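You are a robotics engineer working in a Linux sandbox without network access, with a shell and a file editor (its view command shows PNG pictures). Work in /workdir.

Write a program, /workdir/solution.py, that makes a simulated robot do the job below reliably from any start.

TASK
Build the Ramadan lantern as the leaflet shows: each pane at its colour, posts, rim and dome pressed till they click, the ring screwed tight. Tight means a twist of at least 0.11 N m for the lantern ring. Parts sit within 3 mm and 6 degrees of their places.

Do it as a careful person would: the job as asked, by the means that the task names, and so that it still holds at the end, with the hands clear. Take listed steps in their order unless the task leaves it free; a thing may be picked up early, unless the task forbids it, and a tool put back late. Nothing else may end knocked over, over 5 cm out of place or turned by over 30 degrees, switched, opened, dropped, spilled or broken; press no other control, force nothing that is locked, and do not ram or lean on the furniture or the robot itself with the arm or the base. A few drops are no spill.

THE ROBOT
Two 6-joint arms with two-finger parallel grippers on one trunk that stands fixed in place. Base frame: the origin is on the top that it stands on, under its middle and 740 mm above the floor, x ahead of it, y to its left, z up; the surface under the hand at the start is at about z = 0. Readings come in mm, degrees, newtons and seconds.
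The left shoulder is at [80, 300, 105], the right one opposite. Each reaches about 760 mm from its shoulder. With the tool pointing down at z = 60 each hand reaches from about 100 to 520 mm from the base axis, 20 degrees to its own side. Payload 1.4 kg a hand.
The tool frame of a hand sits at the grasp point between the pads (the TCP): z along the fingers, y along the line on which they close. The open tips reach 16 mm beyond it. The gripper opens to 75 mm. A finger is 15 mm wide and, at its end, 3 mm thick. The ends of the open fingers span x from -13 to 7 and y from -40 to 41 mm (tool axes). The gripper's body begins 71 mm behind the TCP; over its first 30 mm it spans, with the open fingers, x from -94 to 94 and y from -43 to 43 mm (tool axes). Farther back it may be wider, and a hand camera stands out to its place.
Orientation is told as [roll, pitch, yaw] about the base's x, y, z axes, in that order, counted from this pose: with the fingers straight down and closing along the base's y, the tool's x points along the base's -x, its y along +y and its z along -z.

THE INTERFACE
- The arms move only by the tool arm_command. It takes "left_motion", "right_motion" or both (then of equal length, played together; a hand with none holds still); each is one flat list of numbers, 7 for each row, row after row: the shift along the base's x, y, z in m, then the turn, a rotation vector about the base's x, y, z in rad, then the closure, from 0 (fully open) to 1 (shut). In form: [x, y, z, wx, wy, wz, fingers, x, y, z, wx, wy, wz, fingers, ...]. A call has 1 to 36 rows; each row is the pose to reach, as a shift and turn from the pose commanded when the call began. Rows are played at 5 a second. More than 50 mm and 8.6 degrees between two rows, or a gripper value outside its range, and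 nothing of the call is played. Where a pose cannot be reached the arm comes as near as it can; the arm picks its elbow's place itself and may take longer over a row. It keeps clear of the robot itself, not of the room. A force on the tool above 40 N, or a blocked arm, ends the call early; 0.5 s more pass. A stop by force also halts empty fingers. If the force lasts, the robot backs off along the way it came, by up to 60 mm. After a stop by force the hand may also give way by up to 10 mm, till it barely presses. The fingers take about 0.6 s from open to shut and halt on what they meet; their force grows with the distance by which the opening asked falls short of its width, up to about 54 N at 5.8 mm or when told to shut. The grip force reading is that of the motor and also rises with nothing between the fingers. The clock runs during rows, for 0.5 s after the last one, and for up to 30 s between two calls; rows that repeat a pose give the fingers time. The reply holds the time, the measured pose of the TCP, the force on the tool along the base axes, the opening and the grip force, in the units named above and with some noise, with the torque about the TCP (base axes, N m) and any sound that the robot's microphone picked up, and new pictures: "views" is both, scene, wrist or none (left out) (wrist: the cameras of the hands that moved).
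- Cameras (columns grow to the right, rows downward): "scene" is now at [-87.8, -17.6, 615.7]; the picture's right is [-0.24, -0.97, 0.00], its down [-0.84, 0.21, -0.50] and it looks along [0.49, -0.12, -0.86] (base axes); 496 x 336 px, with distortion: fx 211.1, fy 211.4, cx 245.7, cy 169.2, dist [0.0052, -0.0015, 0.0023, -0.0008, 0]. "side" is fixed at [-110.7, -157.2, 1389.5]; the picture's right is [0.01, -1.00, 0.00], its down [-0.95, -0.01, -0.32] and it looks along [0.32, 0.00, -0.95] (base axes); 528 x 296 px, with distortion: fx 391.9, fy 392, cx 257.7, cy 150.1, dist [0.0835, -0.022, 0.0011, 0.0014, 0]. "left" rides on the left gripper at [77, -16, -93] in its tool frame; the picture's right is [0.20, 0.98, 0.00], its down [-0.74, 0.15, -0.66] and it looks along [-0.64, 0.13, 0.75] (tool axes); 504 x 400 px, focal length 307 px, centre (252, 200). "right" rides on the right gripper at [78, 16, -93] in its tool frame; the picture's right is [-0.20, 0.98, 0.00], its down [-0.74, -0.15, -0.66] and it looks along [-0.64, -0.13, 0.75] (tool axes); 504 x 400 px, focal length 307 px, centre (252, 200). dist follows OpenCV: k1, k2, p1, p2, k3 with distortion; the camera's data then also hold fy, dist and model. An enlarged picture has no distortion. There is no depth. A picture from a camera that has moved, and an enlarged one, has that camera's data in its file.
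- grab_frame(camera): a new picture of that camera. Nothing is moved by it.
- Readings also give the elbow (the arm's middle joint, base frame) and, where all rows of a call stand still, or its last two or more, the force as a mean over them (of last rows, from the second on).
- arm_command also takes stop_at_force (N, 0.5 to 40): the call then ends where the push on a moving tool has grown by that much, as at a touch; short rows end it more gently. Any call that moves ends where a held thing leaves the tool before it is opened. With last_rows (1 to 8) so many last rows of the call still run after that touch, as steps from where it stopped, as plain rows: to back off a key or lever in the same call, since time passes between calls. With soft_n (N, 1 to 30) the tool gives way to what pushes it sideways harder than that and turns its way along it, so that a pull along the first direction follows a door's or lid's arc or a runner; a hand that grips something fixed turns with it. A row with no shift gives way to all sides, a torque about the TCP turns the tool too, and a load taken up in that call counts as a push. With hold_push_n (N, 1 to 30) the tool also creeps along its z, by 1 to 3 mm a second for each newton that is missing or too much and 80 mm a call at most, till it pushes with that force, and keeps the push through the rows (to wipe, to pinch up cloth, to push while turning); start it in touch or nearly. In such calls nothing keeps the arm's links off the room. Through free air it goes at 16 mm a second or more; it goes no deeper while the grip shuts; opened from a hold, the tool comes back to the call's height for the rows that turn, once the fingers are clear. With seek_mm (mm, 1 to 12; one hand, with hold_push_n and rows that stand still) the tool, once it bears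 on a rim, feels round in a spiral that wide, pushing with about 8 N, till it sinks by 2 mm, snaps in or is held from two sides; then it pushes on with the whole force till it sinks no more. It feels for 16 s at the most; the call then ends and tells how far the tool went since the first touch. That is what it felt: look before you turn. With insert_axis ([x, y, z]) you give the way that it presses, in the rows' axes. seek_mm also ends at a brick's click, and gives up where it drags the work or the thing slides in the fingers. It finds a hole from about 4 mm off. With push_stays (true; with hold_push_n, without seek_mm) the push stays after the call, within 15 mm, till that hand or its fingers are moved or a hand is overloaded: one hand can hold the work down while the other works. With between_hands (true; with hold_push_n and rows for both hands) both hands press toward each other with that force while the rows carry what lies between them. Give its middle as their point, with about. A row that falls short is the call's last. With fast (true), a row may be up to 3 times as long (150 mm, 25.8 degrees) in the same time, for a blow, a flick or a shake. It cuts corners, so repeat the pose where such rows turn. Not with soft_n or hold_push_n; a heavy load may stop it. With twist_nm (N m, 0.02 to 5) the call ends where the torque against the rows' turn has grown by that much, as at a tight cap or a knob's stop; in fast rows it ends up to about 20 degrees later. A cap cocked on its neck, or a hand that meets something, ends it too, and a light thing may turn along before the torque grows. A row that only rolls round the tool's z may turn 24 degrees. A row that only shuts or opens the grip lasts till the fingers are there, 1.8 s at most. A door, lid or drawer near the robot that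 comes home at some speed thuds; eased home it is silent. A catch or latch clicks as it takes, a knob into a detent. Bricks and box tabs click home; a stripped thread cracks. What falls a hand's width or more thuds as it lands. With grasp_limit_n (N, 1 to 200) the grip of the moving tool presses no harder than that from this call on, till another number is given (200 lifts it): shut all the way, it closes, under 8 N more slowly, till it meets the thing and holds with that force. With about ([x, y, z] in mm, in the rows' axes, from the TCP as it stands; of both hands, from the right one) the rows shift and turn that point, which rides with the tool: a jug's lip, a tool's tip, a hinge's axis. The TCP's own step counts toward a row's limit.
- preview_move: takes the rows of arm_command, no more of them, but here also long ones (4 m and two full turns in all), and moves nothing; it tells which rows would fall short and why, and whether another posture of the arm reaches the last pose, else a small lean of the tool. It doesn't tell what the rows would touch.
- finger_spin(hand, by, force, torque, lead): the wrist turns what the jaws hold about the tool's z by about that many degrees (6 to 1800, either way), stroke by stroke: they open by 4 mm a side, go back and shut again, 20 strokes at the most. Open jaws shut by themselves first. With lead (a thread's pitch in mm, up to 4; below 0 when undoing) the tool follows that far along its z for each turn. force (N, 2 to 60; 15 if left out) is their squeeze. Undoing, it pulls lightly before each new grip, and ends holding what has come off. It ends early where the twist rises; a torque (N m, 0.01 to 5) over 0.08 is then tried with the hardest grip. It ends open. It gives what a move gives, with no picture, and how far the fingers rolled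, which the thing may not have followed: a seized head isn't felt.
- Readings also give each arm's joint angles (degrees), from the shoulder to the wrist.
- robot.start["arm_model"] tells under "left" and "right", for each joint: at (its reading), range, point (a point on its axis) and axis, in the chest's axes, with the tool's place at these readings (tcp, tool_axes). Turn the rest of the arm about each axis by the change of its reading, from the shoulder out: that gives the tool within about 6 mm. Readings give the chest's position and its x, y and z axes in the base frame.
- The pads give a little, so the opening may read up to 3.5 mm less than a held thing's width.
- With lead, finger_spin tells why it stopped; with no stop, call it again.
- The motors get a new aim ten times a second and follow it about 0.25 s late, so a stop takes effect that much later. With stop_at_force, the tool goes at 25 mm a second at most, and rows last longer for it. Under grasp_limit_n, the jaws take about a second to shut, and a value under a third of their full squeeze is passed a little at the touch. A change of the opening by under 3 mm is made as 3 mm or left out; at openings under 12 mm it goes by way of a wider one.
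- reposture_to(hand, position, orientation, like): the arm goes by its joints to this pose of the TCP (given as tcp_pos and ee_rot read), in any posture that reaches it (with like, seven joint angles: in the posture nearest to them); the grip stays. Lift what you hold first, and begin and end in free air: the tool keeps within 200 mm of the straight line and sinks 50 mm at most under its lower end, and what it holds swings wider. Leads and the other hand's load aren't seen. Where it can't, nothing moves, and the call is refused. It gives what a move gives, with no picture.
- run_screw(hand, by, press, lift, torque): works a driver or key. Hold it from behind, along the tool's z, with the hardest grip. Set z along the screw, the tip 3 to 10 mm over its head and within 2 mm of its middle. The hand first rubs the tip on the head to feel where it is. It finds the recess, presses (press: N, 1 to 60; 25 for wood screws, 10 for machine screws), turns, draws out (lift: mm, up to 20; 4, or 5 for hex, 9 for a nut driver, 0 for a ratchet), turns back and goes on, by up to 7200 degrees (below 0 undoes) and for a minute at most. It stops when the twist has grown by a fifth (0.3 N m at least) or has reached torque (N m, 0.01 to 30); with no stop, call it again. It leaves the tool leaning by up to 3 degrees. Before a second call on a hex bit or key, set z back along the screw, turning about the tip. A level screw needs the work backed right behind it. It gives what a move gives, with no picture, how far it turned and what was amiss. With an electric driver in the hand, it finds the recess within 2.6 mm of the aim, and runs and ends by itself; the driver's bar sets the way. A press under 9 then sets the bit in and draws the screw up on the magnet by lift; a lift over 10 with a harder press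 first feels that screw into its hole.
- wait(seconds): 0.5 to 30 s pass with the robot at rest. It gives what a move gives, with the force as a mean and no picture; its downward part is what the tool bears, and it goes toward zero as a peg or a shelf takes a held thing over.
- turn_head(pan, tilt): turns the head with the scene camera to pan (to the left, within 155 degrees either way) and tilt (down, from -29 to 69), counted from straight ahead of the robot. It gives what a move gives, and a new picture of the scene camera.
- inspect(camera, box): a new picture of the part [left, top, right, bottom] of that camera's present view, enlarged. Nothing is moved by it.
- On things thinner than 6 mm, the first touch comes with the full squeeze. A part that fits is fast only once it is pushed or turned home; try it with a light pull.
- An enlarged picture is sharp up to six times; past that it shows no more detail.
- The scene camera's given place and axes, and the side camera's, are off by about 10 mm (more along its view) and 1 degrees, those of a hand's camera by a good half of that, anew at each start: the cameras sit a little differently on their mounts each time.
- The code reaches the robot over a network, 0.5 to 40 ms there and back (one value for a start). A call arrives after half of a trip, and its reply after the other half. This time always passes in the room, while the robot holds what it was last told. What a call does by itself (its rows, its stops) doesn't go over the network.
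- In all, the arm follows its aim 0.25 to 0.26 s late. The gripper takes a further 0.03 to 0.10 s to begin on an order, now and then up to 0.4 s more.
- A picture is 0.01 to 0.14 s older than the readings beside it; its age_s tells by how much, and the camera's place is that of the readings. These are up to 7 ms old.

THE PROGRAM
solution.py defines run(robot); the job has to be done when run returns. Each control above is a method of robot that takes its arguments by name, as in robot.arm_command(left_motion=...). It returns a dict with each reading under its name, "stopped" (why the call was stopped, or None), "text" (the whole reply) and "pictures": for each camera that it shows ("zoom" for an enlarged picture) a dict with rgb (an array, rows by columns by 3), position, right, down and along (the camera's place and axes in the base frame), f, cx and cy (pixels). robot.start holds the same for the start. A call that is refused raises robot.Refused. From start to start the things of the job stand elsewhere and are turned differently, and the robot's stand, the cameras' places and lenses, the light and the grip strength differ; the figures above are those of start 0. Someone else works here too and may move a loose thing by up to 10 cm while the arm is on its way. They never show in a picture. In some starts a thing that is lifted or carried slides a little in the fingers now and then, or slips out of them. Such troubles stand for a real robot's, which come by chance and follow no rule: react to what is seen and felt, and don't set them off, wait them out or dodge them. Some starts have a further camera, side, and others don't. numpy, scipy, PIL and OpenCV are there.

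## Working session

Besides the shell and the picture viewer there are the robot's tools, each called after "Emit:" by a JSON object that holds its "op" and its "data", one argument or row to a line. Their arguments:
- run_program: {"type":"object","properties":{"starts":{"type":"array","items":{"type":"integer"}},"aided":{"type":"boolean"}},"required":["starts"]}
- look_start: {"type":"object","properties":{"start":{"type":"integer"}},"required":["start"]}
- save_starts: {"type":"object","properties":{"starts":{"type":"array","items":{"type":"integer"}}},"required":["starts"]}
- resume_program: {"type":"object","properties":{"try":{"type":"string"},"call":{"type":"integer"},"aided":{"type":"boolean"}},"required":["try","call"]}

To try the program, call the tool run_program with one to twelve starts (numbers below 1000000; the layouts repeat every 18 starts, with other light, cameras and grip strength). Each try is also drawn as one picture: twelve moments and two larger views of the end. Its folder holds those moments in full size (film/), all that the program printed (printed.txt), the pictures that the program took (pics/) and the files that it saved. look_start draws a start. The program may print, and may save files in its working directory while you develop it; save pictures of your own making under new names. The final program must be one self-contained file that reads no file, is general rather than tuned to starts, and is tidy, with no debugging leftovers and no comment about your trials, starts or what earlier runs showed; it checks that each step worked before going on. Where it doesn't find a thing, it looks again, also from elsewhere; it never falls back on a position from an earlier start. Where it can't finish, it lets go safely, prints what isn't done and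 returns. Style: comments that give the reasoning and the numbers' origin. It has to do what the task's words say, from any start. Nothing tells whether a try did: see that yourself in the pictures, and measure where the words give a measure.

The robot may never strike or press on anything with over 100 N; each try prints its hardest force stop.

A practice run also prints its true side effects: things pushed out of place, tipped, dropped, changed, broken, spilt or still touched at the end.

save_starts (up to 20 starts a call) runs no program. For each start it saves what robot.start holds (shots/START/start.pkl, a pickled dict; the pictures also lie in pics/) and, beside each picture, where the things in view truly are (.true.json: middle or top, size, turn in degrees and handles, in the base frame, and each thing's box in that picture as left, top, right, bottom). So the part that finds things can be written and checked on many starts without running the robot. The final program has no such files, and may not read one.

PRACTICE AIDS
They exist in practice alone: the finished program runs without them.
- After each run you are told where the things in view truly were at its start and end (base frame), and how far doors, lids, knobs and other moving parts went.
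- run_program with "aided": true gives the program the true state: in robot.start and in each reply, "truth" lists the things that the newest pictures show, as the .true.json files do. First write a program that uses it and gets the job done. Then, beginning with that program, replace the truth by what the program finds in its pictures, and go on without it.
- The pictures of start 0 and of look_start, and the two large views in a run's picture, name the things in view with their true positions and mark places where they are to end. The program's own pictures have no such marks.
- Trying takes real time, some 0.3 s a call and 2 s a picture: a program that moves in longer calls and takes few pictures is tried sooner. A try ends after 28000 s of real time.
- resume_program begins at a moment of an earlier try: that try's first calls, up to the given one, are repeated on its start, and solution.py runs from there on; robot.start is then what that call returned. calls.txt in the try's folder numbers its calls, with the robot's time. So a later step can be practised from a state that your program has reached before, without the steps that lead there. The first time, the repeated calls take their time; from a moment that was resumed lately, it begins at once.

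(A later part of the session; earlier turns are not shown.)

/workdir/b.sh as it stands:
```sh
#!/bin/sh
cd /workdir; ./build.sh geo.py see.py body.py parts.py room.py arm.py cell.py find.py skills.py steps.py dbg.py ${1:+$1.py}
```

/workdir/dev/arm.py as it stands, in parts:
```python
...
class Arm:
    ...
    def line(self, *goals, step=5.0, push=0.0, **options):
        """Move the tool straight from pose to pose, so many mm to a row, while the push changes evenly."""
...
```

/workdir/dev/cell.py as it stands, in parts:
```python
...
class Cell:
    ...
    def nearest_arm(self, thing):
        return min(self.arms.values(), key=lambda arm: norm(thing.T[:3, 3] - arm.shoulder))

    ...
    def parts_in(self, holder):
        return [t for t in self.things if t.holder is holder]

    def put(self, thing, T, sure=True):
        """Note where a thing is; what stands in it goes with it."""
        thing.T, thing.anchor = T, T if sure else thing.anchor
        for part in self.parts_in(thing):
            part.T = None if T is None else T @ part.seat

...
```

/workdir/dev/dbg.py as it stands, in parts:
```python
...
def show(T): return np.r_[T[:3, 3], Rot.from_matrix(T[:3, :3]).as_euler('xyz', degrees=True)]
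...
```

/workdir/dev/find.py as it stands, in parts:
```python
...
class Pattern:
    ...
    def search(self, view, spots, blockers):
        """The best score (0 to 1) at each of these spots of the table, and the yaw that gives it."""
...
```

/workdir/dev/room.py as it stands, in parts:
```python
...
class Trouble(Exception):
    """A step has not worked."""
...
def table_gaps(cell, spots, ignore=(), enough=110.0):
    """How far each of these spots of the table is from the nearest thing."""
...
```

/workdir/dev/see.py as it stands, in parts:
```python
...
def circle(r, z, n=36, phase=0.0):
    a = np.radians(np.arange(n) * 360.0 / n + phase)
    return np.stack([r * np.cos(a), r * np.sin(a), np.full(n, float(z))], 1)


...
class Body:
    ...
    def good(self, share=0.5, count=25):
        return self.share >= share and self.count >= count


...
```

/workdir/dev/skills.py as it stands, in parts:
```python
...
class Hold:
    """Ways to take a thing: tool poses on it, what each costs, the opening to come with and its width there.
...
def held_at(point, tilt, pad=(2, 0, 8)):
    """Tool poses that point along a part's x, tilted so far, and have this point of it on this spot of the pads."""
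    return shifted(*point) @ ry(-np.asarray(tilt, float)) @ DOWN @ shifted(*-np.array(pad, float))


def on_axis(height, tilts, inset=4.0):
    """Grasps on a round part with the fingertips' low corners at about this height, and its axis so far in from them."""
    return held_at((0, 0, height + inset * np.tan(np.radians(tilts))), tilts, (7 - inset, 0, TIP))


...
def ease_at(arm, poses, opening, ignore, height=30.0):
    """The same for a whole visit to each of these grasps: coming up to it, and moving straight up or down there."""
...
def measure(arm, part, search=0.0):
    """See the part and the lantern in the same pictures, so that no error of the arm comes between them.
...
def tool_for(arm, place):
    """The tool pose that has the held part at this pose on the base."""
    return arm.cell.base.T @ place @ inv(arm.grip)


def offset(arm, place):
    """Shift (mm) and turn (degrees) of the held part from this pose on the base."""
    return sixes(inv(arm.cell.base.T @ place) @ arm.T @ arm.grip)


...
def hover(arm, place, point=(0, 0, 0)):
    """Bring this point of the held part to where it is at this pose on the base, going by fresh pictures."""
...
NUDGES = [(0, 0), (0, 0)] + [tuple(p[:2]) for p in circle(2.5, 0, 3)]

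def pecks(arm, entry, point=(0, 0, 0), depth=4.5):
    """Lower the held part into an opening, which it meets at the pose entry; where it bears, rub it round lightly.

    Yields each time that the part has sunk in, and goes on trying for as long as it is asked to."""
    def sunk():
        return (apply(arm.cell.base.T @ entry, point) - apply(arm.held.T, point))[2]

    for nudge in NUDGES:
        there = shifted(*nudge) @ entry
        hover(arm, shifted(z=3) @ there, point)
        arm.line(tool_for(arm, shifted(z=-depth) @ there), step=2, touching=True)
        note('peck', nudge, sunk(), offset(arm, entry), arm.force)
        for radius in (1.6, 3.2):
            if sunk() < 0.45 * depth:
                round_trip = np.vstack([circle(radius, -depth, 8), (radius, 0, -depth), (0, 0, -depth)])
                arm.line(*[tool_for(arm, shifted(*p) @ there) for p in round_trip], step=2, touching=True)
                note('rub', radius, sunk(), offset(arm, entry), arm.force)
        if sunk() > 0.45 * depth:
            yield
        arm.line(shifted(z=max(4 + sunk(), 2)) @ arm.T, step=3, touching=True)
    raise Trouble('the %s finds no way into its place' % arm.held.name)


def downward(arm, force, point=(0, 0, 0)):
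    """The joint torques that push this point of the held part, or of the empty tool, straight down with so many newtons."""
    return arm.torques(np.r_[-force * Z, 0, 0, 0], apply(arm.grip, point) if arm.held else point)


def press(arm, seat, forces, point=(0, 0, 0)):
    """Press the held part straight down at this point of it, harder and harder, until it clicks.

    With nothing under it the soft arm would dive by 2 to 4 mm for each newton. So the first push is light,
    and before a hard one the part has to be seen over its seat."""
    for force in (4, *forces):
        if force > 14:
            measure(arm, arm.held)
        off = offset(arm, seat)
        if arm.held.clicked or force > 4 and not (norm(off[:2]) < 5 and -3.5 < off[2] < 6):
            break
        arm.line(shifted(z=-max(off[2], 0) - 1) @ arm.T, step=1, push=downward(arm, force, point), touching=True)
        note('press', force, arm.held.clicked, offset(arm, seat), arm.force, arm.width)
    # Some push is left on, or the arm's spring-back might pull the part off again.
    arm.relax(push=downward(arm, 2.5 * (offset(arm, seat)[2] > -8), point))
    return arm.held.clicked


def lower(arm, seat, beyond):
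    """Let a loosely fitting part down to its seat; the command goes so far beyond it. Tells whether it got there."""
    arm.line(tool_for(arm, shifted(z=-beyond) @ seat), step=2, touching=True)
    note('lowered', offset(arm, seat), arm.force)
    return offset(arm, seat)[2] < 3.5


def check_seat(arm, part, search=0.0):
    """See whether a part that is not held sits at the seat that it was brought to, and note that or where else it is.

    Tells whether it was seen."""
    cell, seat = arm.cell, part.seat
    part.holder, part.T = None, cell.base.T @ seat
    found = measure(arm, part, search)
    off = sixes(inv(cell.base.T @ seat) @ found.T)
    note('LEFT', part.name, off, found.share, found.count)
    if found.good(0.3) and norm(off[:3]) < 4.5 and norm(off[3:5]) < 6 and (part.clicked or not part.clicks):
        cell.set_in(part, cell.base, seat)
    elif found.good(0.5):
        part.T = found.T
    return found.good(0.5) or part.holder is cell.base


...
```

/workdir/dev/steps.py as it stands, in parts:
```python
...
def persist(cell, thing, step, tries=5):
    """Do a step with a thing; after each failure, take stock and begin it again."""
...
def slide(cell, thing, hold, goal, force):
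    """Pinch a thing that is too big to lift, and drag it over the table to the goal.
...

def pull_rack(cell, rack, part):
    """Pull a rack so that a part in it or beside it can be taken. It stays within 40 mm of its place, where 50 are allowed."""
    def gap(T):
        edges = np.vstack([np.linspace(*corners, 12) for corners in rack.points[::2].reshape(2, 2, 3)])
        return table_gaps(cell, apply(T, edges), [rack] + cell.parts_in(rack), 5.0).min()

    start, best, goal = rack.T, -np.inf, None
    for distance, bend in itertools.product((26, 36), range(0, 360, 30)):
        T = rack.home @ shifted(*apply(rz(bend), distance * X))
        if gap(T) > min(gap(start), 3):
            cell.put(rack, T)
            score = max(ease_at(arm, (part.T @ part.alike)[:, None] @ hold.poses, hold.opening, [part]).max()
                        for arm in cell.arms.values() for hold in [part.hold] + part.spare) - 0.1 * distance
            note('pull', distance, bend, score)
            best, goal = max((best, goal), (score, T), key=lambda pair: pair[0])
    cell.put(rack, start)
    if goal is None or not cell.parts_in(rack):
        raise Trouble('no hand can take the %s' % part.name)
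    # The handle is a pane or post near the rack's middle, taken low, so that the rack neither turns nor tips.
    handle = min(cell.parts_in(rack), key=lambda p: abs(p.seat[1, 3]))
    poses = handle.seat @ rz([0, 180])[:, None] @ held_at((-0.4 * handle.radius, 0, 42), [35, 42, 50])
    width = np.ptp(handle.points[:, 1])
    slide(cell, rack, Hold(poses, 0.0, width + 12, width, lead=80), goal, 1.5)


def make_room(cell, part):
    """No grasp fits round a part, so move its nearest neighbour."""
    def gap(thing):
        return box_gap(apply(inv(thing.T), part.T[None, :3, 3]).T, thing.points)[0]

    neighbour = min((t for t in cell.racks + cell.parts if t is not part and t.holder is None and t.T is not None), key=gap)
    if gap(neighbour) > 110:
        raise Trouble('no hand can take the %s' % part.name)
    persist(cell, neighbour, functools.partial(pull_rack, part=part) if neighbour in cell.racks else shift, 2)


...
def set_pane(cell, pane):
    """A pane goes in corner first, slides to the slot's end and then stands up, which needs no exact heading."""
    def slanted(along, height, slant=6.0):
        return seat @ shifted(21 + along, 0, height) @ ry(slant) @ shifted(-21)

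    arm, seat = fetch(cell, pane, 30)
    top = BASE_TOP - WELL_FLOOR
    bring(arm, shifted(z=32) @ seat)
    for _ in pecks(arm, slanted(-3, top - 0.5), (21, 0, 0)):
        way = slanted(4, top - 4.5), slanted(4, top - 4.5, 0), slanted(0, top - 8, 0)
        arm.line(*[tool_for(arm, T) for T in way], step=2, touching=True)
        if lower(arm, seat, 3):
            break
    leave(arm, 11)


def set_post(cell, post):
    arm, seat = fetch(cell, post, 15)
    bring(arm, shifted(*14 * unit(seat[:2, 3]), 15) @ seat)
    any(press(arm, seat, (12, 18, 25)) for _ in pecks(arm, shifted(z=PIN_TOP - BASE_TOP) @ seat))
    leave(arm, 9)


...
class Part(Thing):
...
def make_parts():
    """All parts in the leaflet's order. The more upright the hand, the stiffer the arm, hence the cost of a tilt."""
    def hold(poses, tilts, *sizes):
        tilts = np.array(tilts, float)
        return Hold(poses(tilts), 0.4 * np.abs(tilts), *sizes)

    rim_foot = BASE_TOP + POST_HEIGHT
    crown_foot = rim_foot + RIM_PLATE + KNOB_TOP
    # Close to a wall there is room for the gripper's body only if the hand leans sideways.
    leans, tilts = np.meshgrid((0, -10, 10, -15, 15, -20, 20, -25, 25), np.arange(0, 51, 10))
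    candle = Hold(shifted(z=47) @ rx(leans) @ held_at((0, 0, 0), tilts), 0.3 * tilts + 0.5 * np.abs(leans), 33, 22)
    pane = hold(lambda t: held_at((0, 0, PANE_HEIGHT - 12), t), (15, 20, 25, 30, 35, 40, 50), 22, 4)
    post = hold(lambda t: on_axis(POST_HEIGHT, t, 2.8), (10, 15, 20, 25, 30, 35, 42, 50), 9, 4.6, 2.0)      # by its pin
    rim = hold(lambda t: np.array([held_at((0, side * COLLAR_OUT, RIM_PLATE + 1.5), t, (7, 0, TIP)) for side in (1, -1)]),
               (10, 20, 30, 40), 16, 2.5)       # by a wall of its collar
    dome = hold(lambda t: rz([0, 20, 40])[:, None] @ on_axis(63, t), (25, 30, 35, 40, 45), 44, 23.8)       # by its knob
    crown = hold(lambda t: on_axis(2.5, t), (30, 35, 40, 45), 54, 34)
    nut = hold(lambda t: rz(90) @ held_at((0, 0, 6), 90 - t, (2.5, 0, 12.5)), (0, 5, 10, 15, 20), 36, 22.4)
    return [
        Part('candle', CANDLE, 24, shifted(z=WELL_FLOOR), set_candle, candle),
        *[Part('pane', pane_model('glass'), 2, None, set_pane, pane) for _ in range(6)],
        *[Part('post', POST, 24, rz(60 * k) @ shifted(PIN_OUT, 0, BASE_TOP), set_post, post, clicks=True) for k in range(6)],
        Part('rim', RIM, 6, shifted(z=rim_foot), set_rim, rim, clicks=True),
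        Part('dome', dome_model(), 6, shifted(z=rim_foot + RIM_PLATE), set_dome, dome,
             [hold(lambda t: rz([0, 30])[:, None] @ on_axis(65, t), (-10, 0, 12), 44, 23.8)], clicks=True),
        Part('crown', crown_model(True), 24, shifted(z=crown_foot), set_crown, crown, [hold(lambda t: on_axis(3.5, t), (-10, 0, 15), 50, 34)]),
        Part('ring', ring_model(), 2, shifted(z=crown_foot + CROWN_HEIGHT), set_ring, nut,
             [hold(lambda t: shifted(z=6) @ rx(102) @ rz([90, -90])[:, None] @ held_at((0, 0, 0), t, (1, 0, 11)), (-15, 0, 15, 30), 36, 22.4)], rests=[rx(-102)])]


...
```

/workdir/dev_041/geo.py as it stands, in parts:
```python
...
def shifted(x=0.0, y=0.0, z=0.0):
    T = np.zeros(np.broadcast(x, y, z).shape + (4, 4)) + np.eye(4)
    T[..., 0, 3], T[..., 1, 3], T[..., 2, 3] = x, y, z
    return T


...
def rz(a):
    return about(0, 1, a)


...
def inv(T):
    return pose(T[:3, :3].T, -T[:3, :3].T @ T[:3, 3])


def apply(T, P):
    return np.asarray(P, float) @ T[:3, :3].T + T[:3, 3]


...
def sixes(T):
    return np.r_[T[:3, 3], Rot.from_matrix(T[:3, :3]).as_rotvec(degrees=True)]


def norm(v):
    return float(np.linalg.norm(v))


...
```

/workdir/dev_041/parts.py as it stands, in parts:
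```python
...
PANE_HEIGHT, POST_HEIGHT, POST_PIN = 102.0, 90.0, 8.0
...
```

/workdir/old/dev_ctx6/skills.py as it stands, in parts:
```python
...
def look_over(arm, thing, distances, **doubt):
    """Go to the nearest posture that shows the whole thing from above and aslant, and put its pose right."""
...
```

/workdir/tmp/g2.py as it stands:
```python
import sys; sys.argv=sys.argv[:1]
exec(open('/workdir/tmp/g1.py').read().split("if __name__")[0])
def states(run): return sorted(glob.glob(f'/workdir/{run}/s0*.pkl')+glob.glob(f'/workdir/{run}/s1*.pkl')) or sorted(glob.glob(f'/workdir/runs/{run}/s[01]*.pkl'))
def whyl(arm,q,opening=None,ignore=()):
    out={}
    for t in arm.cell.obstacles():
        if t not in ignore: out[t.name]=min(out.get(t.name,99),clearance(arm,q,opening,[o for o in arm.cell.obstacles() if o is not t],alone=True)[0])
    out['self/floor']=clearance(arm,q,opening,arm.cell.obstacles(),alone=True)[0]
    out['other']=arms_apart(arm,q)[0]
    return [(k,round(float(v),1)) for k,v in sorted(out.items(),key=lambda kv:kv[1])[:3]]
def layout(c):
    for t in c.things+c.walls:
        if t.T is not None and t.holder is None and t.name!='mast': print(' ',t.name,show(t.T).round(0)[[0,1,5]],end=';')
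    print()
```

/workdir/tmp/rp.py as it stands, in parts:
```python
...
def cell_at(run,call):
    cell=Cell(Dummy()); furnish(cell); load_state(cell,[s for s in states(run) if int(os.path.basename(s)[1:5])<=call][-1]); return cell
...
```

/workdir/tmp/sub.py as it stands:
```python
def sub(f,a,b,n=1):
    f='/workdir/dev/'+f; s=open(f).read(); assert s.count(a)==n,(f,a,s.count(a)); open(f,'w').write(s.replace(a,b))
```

```bash
cd /workdir; cat > tmp/e4.py <<'E'
import re,glob,numpy as np
for kind in ('post','rim','dome'):
    ok,bad=[],[]
    for f in sorted(glob.glob('runs/04[01]_start*/log.txt')+glob.glob('runs/039_start*/log.txt')):
        for s in re.split(r'(?m)^(?=c\d+ ===== set_part)',open(f).read()):
            if not re.match(r'c\d+ ===== set_part '+kind,s): continue
            for p in re.split(r'(?m)^(?=c\d+ peck)',s)[1:]:
                m=re.search(r'press 4 (\w+) \[(.*?)\]',p)
                if not m: continue
                sunk=re.findall(r'(?:peck \[.*?\]|rub [\d.]+) (-?[\d.]+)',p)[-1]
                (ok if 'snap' in p else bad).append((float(sunk),float(m[2].split()[2])))
    ok=np.array(ok); print(kind,len(ok),'ok: sunk',np.percentile(ok[:,0],[0,10,50,90,100]).round(1),'z',np.percentile(ok[:,1],[0,10,50,90,100]).round(1),'\n  bad',bad[:24])
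E
python3 tmp/e4.py;  python3 tmp/seg.py 041_start68 post 0,5 60 | grep "peck\|rub\|press" | cut -c1-150
```

```text
post 40 ok: sunk [2.2 2.8 3.9 5.2 6.6] z [-3.  -1.4  1.1  3.5  5.4] 
  bad [(4.13, -0.6), (4.51, 2.5), (2.7, 6.9), (3.74, -1.64), (3.74, 3.2), (2.97, 6.5), (3.0, 4.7), (3.58, 5.5), (2.82, 5.0), (6.38, 1.17), (6.78, 1.3), (5.72, -3.3), (7.79, -17.3), (5.98, 1.7), (4.35, 0.45), (3.02, -2.8), (6.55, -2.1), (5.49, -2.7), (2.77, 2.7), (2.69, 3.5), (3.53, 3.5), (6.26, 0.0), (6.64, 0.5)]
rim 6 ok: sunk [2.8 2.9 4.  4.9 4.9] z [0.6 1.1 2.  3.2 3.7] 
  bad []
dome 5 ok: sunk [3.4 3.8 5.1 6.6 7.4] z [1.5 1.7 2.  2.9 3.2] 
  bad []
c386 peck [0 0.] 1.39 [3.5 0.4 -1.1 -0.1 -0.6 0.4] [-0.2 -1.1 0.7]  TRUE(rad,tan,z) [ 2.4 -0.2  7. ]
c387 rub 1.60 2.77 [2.3 -0.2 -2.7 -0.3 -0.4 0.4] [0.7 -1.1 -0.2]  TRUE(rad,tan,z) [0.2 0.  5. ]
c388 press 4 False [5.6 -0.4 2.7 -0.2 -1.2 0.7] [0.7 0 4.9] 3.10  TRUE(rad,tan,z) [ 1.1 -0.5  1. ]
c397 peck [0 0.] 2.69 [1.4 -0.3 -2.3 -0.1 -0.3 0.1] [0.1 0 0.1]  TRUE(rad,tan,z) [ 1.1 -0.5  5. ]
c398 press 4 False [7.4 -0.3 3.5 -0.2 -1.5 0.4] [-0.2 -0.5 5.8] 3.10  TRUE(rad,tan,z) [ 2.4 -0.2  1. ]
c411 peck [2.5 0.] -1.24 [6.3 2.6 1.1 0 -1.1 -0.1] [-0.3 0.4 1.8]  TRUE(rad,tan,z) [4.  2.3 8. ]
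c412 rub 1.60 -1.47 [6.5 3.2 1.1 0.3 -1.4 0.2] [0.9 -0.7 0.7]  TRUE(rad,tan,z) [3.7 3.7 8. ]
c413 rub 3.20 3.53 [3.5 5.6 -3.3 0.4 -0.5 0.4] [1.7 -1.1 0.3]  TRUE(rad,tan,z) [2.2 7.  3. ]
c414 press 4 False [7.6 7.6 3.5 0.8 -1.6 0.5] [0.3 -0.7 5.3] 3.10  TRUE(rad,tan,z) [2.2 7.  0. ]
c433 peck [-1.2 2.2] 2.51 [-0.1 -1.1 -2.3 0.2 -0.6 -0.4] [0.3 0.5 0.6]  TRUE(rad,tan,z) [-0.3 -0.8  5. ]
c434 press 4 False [4.8 -0.2 3.9 0.9 -1.7 -0.7] [-0.3 -0.3 4.6] 3.10  TRUE(rad,tan,z) [ 0.5 -1.4  1. ]
c435 press 12 True [9.5 2.7 4.3 1.9 -2.7 -0.6] [0 0.4 15.] 3.10  TRUE(rad,tan,z) [-0.3 -0.8  0. ]
c624 peck [0 0.] 6.26 [-2.1 -0.9 -4 0 0.3 0.3] [-0.1 2.3 0.8]  TRUE(rad,tan,z) [1.2 5.3 5. ]
c625 press 4 False [-4.5 -2.4 0 0.1 0.5 0.4] [-0.1 2.5 4.5] 3.10  TRUE(rad,tan,z) [-0.3  8.6  0. ]
c636 peck [0 0.] 1.30 [-0.28 -0.47 -0.01 0.38 -0.27 -0.03] [0 0.9 4.2]  TRUE(rad,tan,z) [-0.1  1.4  8. ]
c637 rub 1.60 0.18 [0.49 1.5 -1.43 0.44 -0.41 0.21] [1 -0.6 1.9]  TRUE(rad,tan,z) [1.3 1.7 8. ]
c638 rub 3.20 6.64 [-3.7 -0.6 -7.6 0.1 0.7 -0.] [-0.4 -0.3 0.3]  TRUE(rad,tan,z) [0.6 4.5 3. ]
c639 press 4 False [-4.8 -0.6 0.5 0.5 0.4 0.2] [0.6 0.1 6.5] 3.10  TRUE(rad,tan,z) [0.8 6.7 0. ]
c640 press 12 False [-4 1.3 2.7 1.4 -0.2 0.3] [0.8 1.2 13.3] 3.10  TRUE(rad,tan,z) [0.8 6.7 0. ]
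c643 press 18 False [-5 -1 -1.5 0.9 -0.2 -0.] [0.2 0.3 20.7] 3.10  TRUE(rad,tan,z) [-0.   7.2  0. ]
c646 press 25 False [-4.2 -0.4 -1.4 1.2 -0.9 0.] [1.5 2.4 25.8] 3.10  TRUE(rad,tan,z) [-0.   7.2  0. ]
c661 peck [2.5 0.] 5.14 [1.2 -1.3 -7.4 -0.4 0.3 0.4] [-0.4 0.9 1.5]  TRUE(rad,tan,z) [-0.3 -0.8  5. ]
c662 press 4 False [-0.7 -2.1 -2.6 -0.5 0.7 0.6] [-1.3 0.1 2.8] 3.10  TRUE(rad,tan,z) [-0.6  0.5  1. ]
c663 press 12 True [-0.2 2.1 0.3 0.6 0.4 1.] [-0.3 2 12.9] 3.10  TRUE(rad,tan,z) [-0.4 -1.   0. ]
```

```bash
cd /workdir; cat > tmp/p4.py <<'E'
import sys,re; sys.path.insert(0,'tmp')
from sub import sub
s=open('dev/steps.py').read(); i=s.index('def pull_rack'); j=s.index('def make_room')
s=s[:i]+'''def best_pull(cell, rack, parts):
    """Where the rack lets these parts be taken most easily. It stays within 40 mm of its place, where 50 are allowed."""
    def gap(T):
        edges = np.vstack([np.linspace(*corners, 12) for corners in rack.points[::2].reshape(2, 2, 3)])
        return table_gaps(cell, apply(T, edges), [rack] + cell.parts_in(rack), 5.0).min()

    def merit(T):
        cell.put(rack, T)
        scores = [max((ease_at(arm, (part.T @ part.alike)[:, None] @ hold.poses, hold.opening, [part]) - hold.costs).max()
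                      for arm in cell.arms.values() for hold in [part.hold] + part.spare) for part in parts]
        away = norm((T - rack.home)[:2, 3])
        note('pull', sixes(inv(rack.home) @ T), np.array(scores))
        return np.maximum(scores, -60).sum() - 0.1 * away - 500 * (away > 46) + 12 * (T is start)

    start, yaws = rack.T, (0, -12, 12) if rack is cell.racks[0] else (0,)       # a post turns in its hole, a pane does not
    goals = [rack.home @ rz(bend) @ shifted(distance) @ rz(yaw - bend)
             for distance, bend, yaw in itertools.product((28, 40), range(0, 360, 30), yaws)]
    goal = max([start] + [T for T in goals if gap(T) > min(gap(start), 3)], key=merit)
    cell.put(rack, start)
    return None if goal is start else goal


def pull_rack(cell, rack, parts):
    """Pull a rack, if that helps much in taking these parts from it or from beside it."""
    if not look_over(cell.nearest_arm(rack), rack):
        raise Trouble('the %s is not where it was' % rack.name)
    rack.home = rack.T if rack.home is None else rack.home
    while cell.parts_in(rack) and (goal := best_pull(cell, rack, parts)) is not None:
        # The handle is a pane or post near the rack's middle, taken low, so that the rack neither turns nor tips.
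        handle = min(cell.parts_in(rack), key=lambda p: abs(p.seat[1, 3]))
        poses = handle.seat @ rz([0, 180])[:, None] @ held_at((-0.4 * handle.radius, 0, 42), [35, 42, 50])
        width = np.ptp(handle.points[:, 1])
        slide(cell, rack, Hold(poses, 0.0, width + 12, width, lead=80), goal, 1.5)
        if norm((rack.T - rack.home)[:2, 3]) < 46:
            break


'''+s[j:]
open('dev/steps.py','w').write(s)
sub('steps.py',"functools.partial(pull_rack, part=part) if","functools.partial(pull_rack, parts=[part]) if")
sub('steps.py','''def set_post(cell, post):
''','''def set_post(cell, post):
    rack = cell.racks[1]
    if len(cell.parts_in(rack)) == 6:       # beside the leaflet or a wall, a post might be had only with a badly tilted hand
        with contextlib.suppress(Trouble):
            persist(cell, rack, functools.partial(pull_rack, parts=cell.parts_in(rack)), 2)
''')
sub('steps.py','''    post = hold(lambda t: on_axis(POST_HEIGHT, t, 2.8), (10, 15, 20, 25, 30, 35, 42, 50), 9, 4.6, 2.0)      # by its pin
''','''    # A post is taken by its pin. Beyond a tilt of 30 degrees the hand's camera no longer shows its foot.
    tilts = np.array([10, 15, 20, 25, 30, 35, 42, 50])
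    post = Hold(on_axis(POST_HEIGHT, tilts, 2.8), 0.4 * tilts + np.maximum(tilts - 30, 0), 9, 4.6, 2.0)
''')
# pecks
s=open('dev/skills.py').read(); i=s.index('def pecks'); j=s.index('def downward')
s=s[:i]+'''def pecks(arm, entry, point=(0, 0, 0), depth=4.5, likely=1.5):
    """Lower the held part into an opening, which it meets at the pose entry; where it bears, rub it round lightly.

    Yields each time that the part seems to have sunk in by likely mm, and goes on trying for as long as it is
    asked to. The pictures tell heights to about 3 mm only, so it is for the caller to find out."""
    def sunk():
        return (apply(arm.cell.base.T @ entry, point) - apply(arm.held.T, point))[2]

    for nudge in NUDGES:
        there = shifted(*nudge) @ entry
        hover(arm, shifted(z=3) @ there, point)
        for radius in (0, 1.6, 3.2):
            way = [*circle(radius, -depth, 8), (radius, 0, -depth)] * (radius > 0) + [(0, 0, -depth)]
            arm.line(*[tool_for(arm, shifted(*p) @ there) for p in way], step=2, touching=True)
            note('rub' if radius else 'peck', radius or nudge, sunk(), offset(arm, entry), arm.force)
            if (reached := sunk()) > likely:
                yield
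            if reached > likely + 2 or sunk() > depth + 1:
                break
        arm.line(shifted(z=max(4 + sunk(), 2)) @ arm.T, step=3, touching=True)
    raise Trouble('the %s finds no way into its place' % arm.held.name)


'''+s[j:]
open('dev/skills.py','w').write(s)
sub('skills.py','''    for force in (4, *forces):
        if force > 14:
            measure(arm, arm.held)
        off = offset(arm, seat)
        if arm.held.clicked or force > 4 and not (norm(off[:2]) < 5 and -3.5 < off[2] < 6):
            break
        arm.line(shifted(z=-max(off[2], 0) - 1) @ arm.T,''','''    def seated():
        off = offset(arm, seat)
        return norm(off[:2]) < 5 and -4 < off[2] < 5.6

    for force in (4, *forces):
        if force > 14 or force > 4 and not seated():        # the hand may have slid while the part has stayed
            measure(arm, arm.held)
        if force > 4 and not seated():
            break
        arm.line(shifted(z=-max(offset(arm, seat)[2], 0) - 1) @ arm.T,''')
sub('skills.py','''        note('press', force, arm.held.clicked, offset(arm, seat), arm.force, arm.width)
''','''        note('press', force, arm.held.clicked, offset(arm, seat), arm.force, arm.width)
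        if arm.held.clicked:
            break
''')
sub('skills.py',"    return offset(arm, seat)[2] < 3.5","    return offset(arm, seat)[2] < 5.5")
sub('skills.py',"found.good(0.3) and norm(off[:3]) < 4.5 and","found.good(0.3) and norm(off[:3] * (1, 1, 0.7)) < 4.5 and")
sub('steps.py','''(21, 0, 0)):
        way = slanted(4, top - 4.5), slanted(4, top - 4.5, 0), slanted(0, top - 8, 0)
        arm.line(*[tool_for(arm, T) for T in way], step=2, touching=True)
        if lower(arm, seat, 3):''','''(21, 0, 0), likely=0.3):
        way = slanted(4, top - 4.5), slanted(4, top - 4.5, 0), slanted(0, top - 11, 0)
        arm.line(*[tool_for(arm, T) for T in way], step=2, touching=True)
        note('stood', offset(arm, seat), arm.force)
        if offset(arm, seat)[2] < top - 5.5 and lower(arm, seat, 3):''')
E
python3 tmp/p4.py; ./b.sh; cat > tmp/l2.py <<'E'
exec(open('/workdir/tmp/g2.py').read())
import time
def note(*a,**k):
    if a[0]=='pull': L.append(a[1:])
for run in sys.argv[1:] or ['041_start56','041_start62','041_start64','041_start65','041_start67','041_start68']:
    c=[int(os.path.basename(s)[1:5]) for s in states(run) if 'post' in s][0]; cell=cell_at(run,c); rack=cell.racks[1]; rack.home=rack.T; L=[]; t=time.time()
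    g=best_pull(cell,rack,cell.parts_in(rack)); print(run,show(rack.T).round()[[0,1,5]],'now',L[0][1].round(),'%.0fs'%(time.time()-t),len(L))
    if g is not None: d=sixes(inv(rack.home)@g); print('   ',(g-rack.T)[:2,3].round(),[l[1].round() for l in L if np.allclose(l[0],d)])
run='041_start64'; c=[int(os.path.basename(s)[1:5]) for s in states(run) if 'candle' in s][0]; cell=cell_at(run,c); layout(cell); rack=cell.racks[0]; rack.home=rack.T; L=[]
g=best_pull(cell,rack,[cell.parts[0]]); print([(l[0][[0,1,5]].round(),l[1].round()) for l in L if np.isfinite(l[1]).all()])
E
python3 tmp/l2.py
```

```text
041_start56 [ 456.  -52. -179.] now [-9. 16. 16. 16. 16. 17.] 2s 11
    [-35.  19.] [array([20., 18., 18., 18., 18., 19.])]
041_start62 [ 458.   -9. -180.] now [-7. 18. 16. 16. 16. 18.] 1s 7
    [-40.  -0.] [array([19., 18., 18., 18., 18., 18.])]
041_start64 [446.  -5.  -1.] now [18. 18. 17. 17. 18. -2.] 4s 16
    [-40.   1.] [array([20., 20., 18., 18., 20., 20.])]
041_start65 [461. -54.   1.] now [ 17.  16.  16.  17.  18. -10.] 2s 11
    [-40.  -1.] [array([18., 18., 18., 18., 19., 17.])]
041_start67 [453.  -9. 176.] now [-25.  -3.  -4.  -5.  -8. -10.] 2s 9
    [-33.  22.] [array([12., 16., 16., 16., 15., 14.])]
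041_start68 [452. -79.  -2.] now [ 16.  16.  17.  17.  16. -12.] 4s 15
    [-40.   2.] [array([18., 18., 20., 20., 20., 19.])]
  base [193.  -9. -66.];  candle [511. 203.  19.];  rim [275. 135.  32.];  dome [ 337. -249.   16.];  crown [ 324. -411.  -46.];  ring [ 253. -470. -159.];  pane rack [438. 276.   7.];  post rack [446.  -5.  -1.];  leaflet [ 427. -355.    0.];  stand [ 427. -355.    0.];  wall [540.   0.   0.];  wall [ -8. 474.  91.];  wall [   0. -648.  -90.];
[(array([-14.,  24., -12.]), array([2.])), (array([-24.,  14., -12.]), array([5.])), (array([-28.,   0., -12.]), array([5.])), (array([-24., -14., -12.]), array([2.])), (array([ 0., 40.,  0.]), array([2.])), (array([  0.,  40., -12.]), array([2.])), (array([-20.,  35., -12.]), array([5.])), (array([-20.,  35.,  12.]), array([0.])), (array([-35.,  20.,   0.]), array([1.])), (array([-35.,  20., -12.]), array([5.])), (array([-40.,  -0.,   0.]), array([2.])), (array([-40.,  -0., -12.]), array([5.])), (array([-40.,  -0.,  12.]), array([-4.])), (array([-35., -20.,  -0.]), array([1.])), (array([-35., -20., -12.]), array([5.])), (array([-20., -35., -12.]), array([1.]))]
```

```bash
cd /workdir; python3 - <<'E'
import sys; sys.path.insert(0,'tmp')
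from sub import sub
sub('steps.py',"return np.maximum(scores, -60).sum() - 0.1 * away - 500 * (away > 46) + 12 * (T is start)","return np.clip(scores, -60, 15).sum() - 0.3 * away - 500 * (away > 46) + 5 * (T is start)")
sub('steps.py',"itertools.product((28, 40), range","itertools.product((24, 32, 40), range")
E
./b.sh; python3 tmp/l2.py | head -12 | grep -v start; grep -i "TEXT" runs/0[2-4]*/log.txt | grep -iv "snap'\]\|twist\|torque\|out of reach" | sed 's/runs.//; s/.log.txt//' | cut -c1-190 | tail -22
```

```text
    [-12.  21.] [array([18., 18., 18., 16., 18., 18.])]
    [-21.  12.] [array([16., 18., 16., 16., 18., 18.])]
    [ 0. 24.] [array([18., 18., 18., 16., 18., 18.])]
    [-21.  12.] [array([18., 17., 16., 18., 18., 17.])]
    [-33.  22.] [array([12., 16., 16., 16., 15., 14.])]
    [ 1. 24.] [array([16., 16., 17., 17., 17., 15.])]
039_start53:c1047   TEXT ['stops so far: 1'] 
039_start53:c1050   TEXT ['stops so far: 1'] 
039_start53:c1051   TEXT ['stops so far: 1'] 
039_start53:c1052   TEXT ['stops so far: 1'] 
039_start53:c1053   TEXT ['stops so far: 1'] 
039_start53:c1054   TEXT ['stops so far: 1'] 
039_start53:c1055   TEXT ['stops so far: 1'] 
039_start53:c1056   TEXT ['stops so far: 1'] 
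039_start53:c1057   TEXT ['stops so far: 1'] 
039_start53:c1058   TEXT ['stops so far: 1'] 
039_start53:c1059   TEXT ['stops so far: 1'] 
039_start53:c1061   TEXT ['stops so far: 1'] 
039_start53:c1062   TEXT ['stops so far: 1'] 
039_start53:c1063   TEXT ['stops so far: 1'] 
039_start53:c1064   TEXT ['stops so far: 1'] 
039_start53:c1065   TEXT ['stops so far: 1'] 
039_start53:c1066   TEXT ['stops so far: 1'] 
039_start53:c1067   TEXT ['stops so far: 1'] 
039_start53:c1068   TEXT ['stops so far: 1'] 
039_start53:c1069   TEXT ['stops so far: 1'] 
041_start64:c797   TEXT ['stopped in row 6 (left hand): the force on the tool passed its limit at 40 N (the readings are from after the stop); the commanded pose is now the measured one'] 
041_start65:c815   TEXT ['stopped in row 6 (right hand): the held thing left the tool; the commanded pose is now the measured one'] 
```

```bash
cd /workdir; grep -i "left the tool\|thud" runs/*/log.txt runs/*/printed.txt 2>/dev/null | sed 's/runs.//' | cut -c1-150 | head -20; grep -B4 -A12 "c815   TEXT" runs/041_start65/log.txt | grep -v route | cut -c1-140; grep "^81[3-6] " runs/041_start65/truth.txt | grep -o "^8[0-9]*\|'lantern rim', [^)]*" | tr '\n' ' '; python3 tmp/seg.py 041_start64 post 4 70 | grep -A8 "c78[0-9] hover\|c79[0-9] " | cut -c1-160 | head -14
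```

```text
021_start12/log.txt:c80   TEXT stopped in row 5 (right hand): the held thing left the tool; the commanded pose is now the measured one ['stopped in ro
037_start12/log.txt:c949   TEXT stopped in row 3 (right hand): the held thing left the tool; the commanded pose is now the measured one ['stopped in r
039_start49/log.txt:c1123   TEXT ['heard: thud', 'stopped in row 9 (left hand): the held thing left the tool; the commanded pose is now the measured o
039_start49/log.txt:c1123 TROUBLE post the left arm fell short: stopped in row 9 (left hand): the held thing left the tool; the commanded pose is now 
039_start53/log.txt:c887   TEXT ['stops so far: 1', 'stopped in row 7 (right hand): the held thing left the tool; the commanded pose is now the measur
039_start53/log.txt:c887 TROUBLE ring the right arm fell short: stopped in row 7 (right hand): the held thing left the tool; the commanded pose is now
041_start65/log.txt:c815   TEXT ['stopped in row 6 (right hand): the held thing left the tool; the commanded pose is now the measured one'] 
041_start65/log.txt:c815 TROUBLE rim the right arm fell short: stopped in row 6 (right hand): the held thing left the tool; the commanded pose is now 
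021_start12/printed.txt:<run_path>.Trouble: the right arm fell short: stopped in row 5 (right hand): the held thing left the tool; the commanded pose 
037_start12/printed.txt:follow:883 < line:926 < main:1595 Stopped('the right arm fell short: stopped in row 3 (right hand): the held thing left the to
039_start49/printed.txt:post: the left arm fell short: stopped in row 9 (left hand): the held thing left the tool; the commanded pose is now the measu
039_start53/printed.txt:ring: the right arm fell short: stopped in row 7 (right hand): the held thing left the tool; the commanded pose is now the mea
041_start65/printed.txt:rim: the right arm fell short: stopped in row 6 (right hand): the held thing left the tool; the commanded pose is now the meas
c812 closed 2.10 59.00 
c813 lifted 2.10 
c815   TEXT ['stopped in row 6 (right hand): the held thing left the tool; the commanded pose is now the measured one'] 
c815 TROUBLE rim the right arm fell short: stopped in row 6 (right hand): the held thing left the tool; the commanded pose is now the measur
c815 ===== set_part rim 1 1105.50 
c827 see scene rim [210.5 -543.5 -1.2 -0.2 -0.7 -45.7] [-1.44 -0.74 -1.24 -0.18 -0.7 -0.67] 0.97 136 #371@827
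c827 candidate rim 0.57 0.97 136 
c828 see scene base [230.6 28.4 -1.4 -0.1 -0.2 -118.5] [-1.53 1.43 -1.43 -0.08 -0.23 0.29] 0.69 286 #372@828
c829 see scene rim [209.9 -542.3 -0 -0 -0.4 -45.7] [-0 0.11 -0.01 -0.02 -0.42 -0.] 0.97 135 #373@829
c830 see scene dome [233 -292 -1.9 -0 0.3 -17.9] [0.02 -1.67 -1.93 -0.04 0.3 0.11] 0.85 220 #374@830
c831 see scene crown [342.3 -310.5 0.4 -0 -0.2 -36.1] [-1.05 -1.15 0.42 -0 -0.17 -0.] 1.00 48 #375@831
c832 see scene ring [254.9 -405.3 14.8 -101.9 0.2 138.6] [1.25 -1.65 0.8 0.13 0.72 0.33] 0.64 173 #376@832
c832 grasp rim 37.21 right [1.1 36 24.9 180 20 180.] [-51.3 -2.3 130.1 32.2 1.9 5.3] 
c834 see right rim [201.2 -543.3 -2.7 -1 0.9 -45.2] [-5.3 -6.9 -2.7 -1 0.9 0.5] 0.81 228 #377@834
c834 grasp rim 34.55 right [1.1 -36 24.9 180 20 180.] [-66.9 1.7 126.5 33.6 6.1 20.9] 
813 'lantern rim', [152.0, -553.0, 34.0], 119.0, [138.0, 120.0, 16.0] 814 'lantern rim', [152.0, -554.0, 35.0], 119.0, [138.0, 120.0, 16.0] 815 'lantern rim', [196.0, -542.0, 8.0], 133.0, [138.0, 120.0, 16.0] 816 'lantern rim', [196.0, -542.0, 8.0], 133.0, [138.0, 120.0, 16.0] c788 hover 1.52 [-0.59 0.29 0.26 0.19 -0 -0.1] 
c789 peck [0 0.] 3.00 [-1.5 0.6 -2.7 0.2 0.1 -0.] [0.3 -1.3 4.1]  TRUE(rad,tan,z) [0.4 1.7 8. ]
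c790 press 4 False [-0.9 0.8 4.7 -0.2 -0.7 0.1] [-0.3 0.1 8.2] 2.80  TRUE(rad,tan,z) [0.7 3.1 8. ]
c791 press 12 False [-0.5 -0.6 4.4 -0.9 -1.6 0.] [-1 0.2 15.4] 2.80  TRUE(rad,tan,z) [1.5 3.7 8. ]
c793 held 0.86 64 rel [-29.8 48.7 35.7 -1 -1.7 30.2]  TRUE(rad,tan,z) [1.5 3.7 8. ]
c794 press 18 False [-3 0.2 4.1 -1.6 -2.3 0.] [-0.3 1.7 21.3] 2.80  TRUE(rad,tan,z) [2.3 4.3 8. ]
c796 held 0.82 56 rel [-30 48.7 35.9 -2.1 -3 30.2]  TRUE(rad,tan,z) [2.3 4.3 8. ]
c797   TEXT ['stopped in row 6 (left hand): the force on the tool passed its limit at 40 N (the readings are from after the stop); the 
c797 TROUBLE post the left arm fell short: stopped in row 6 (left hand): the force on the tool passed its limit at 40 N (the readings a
```

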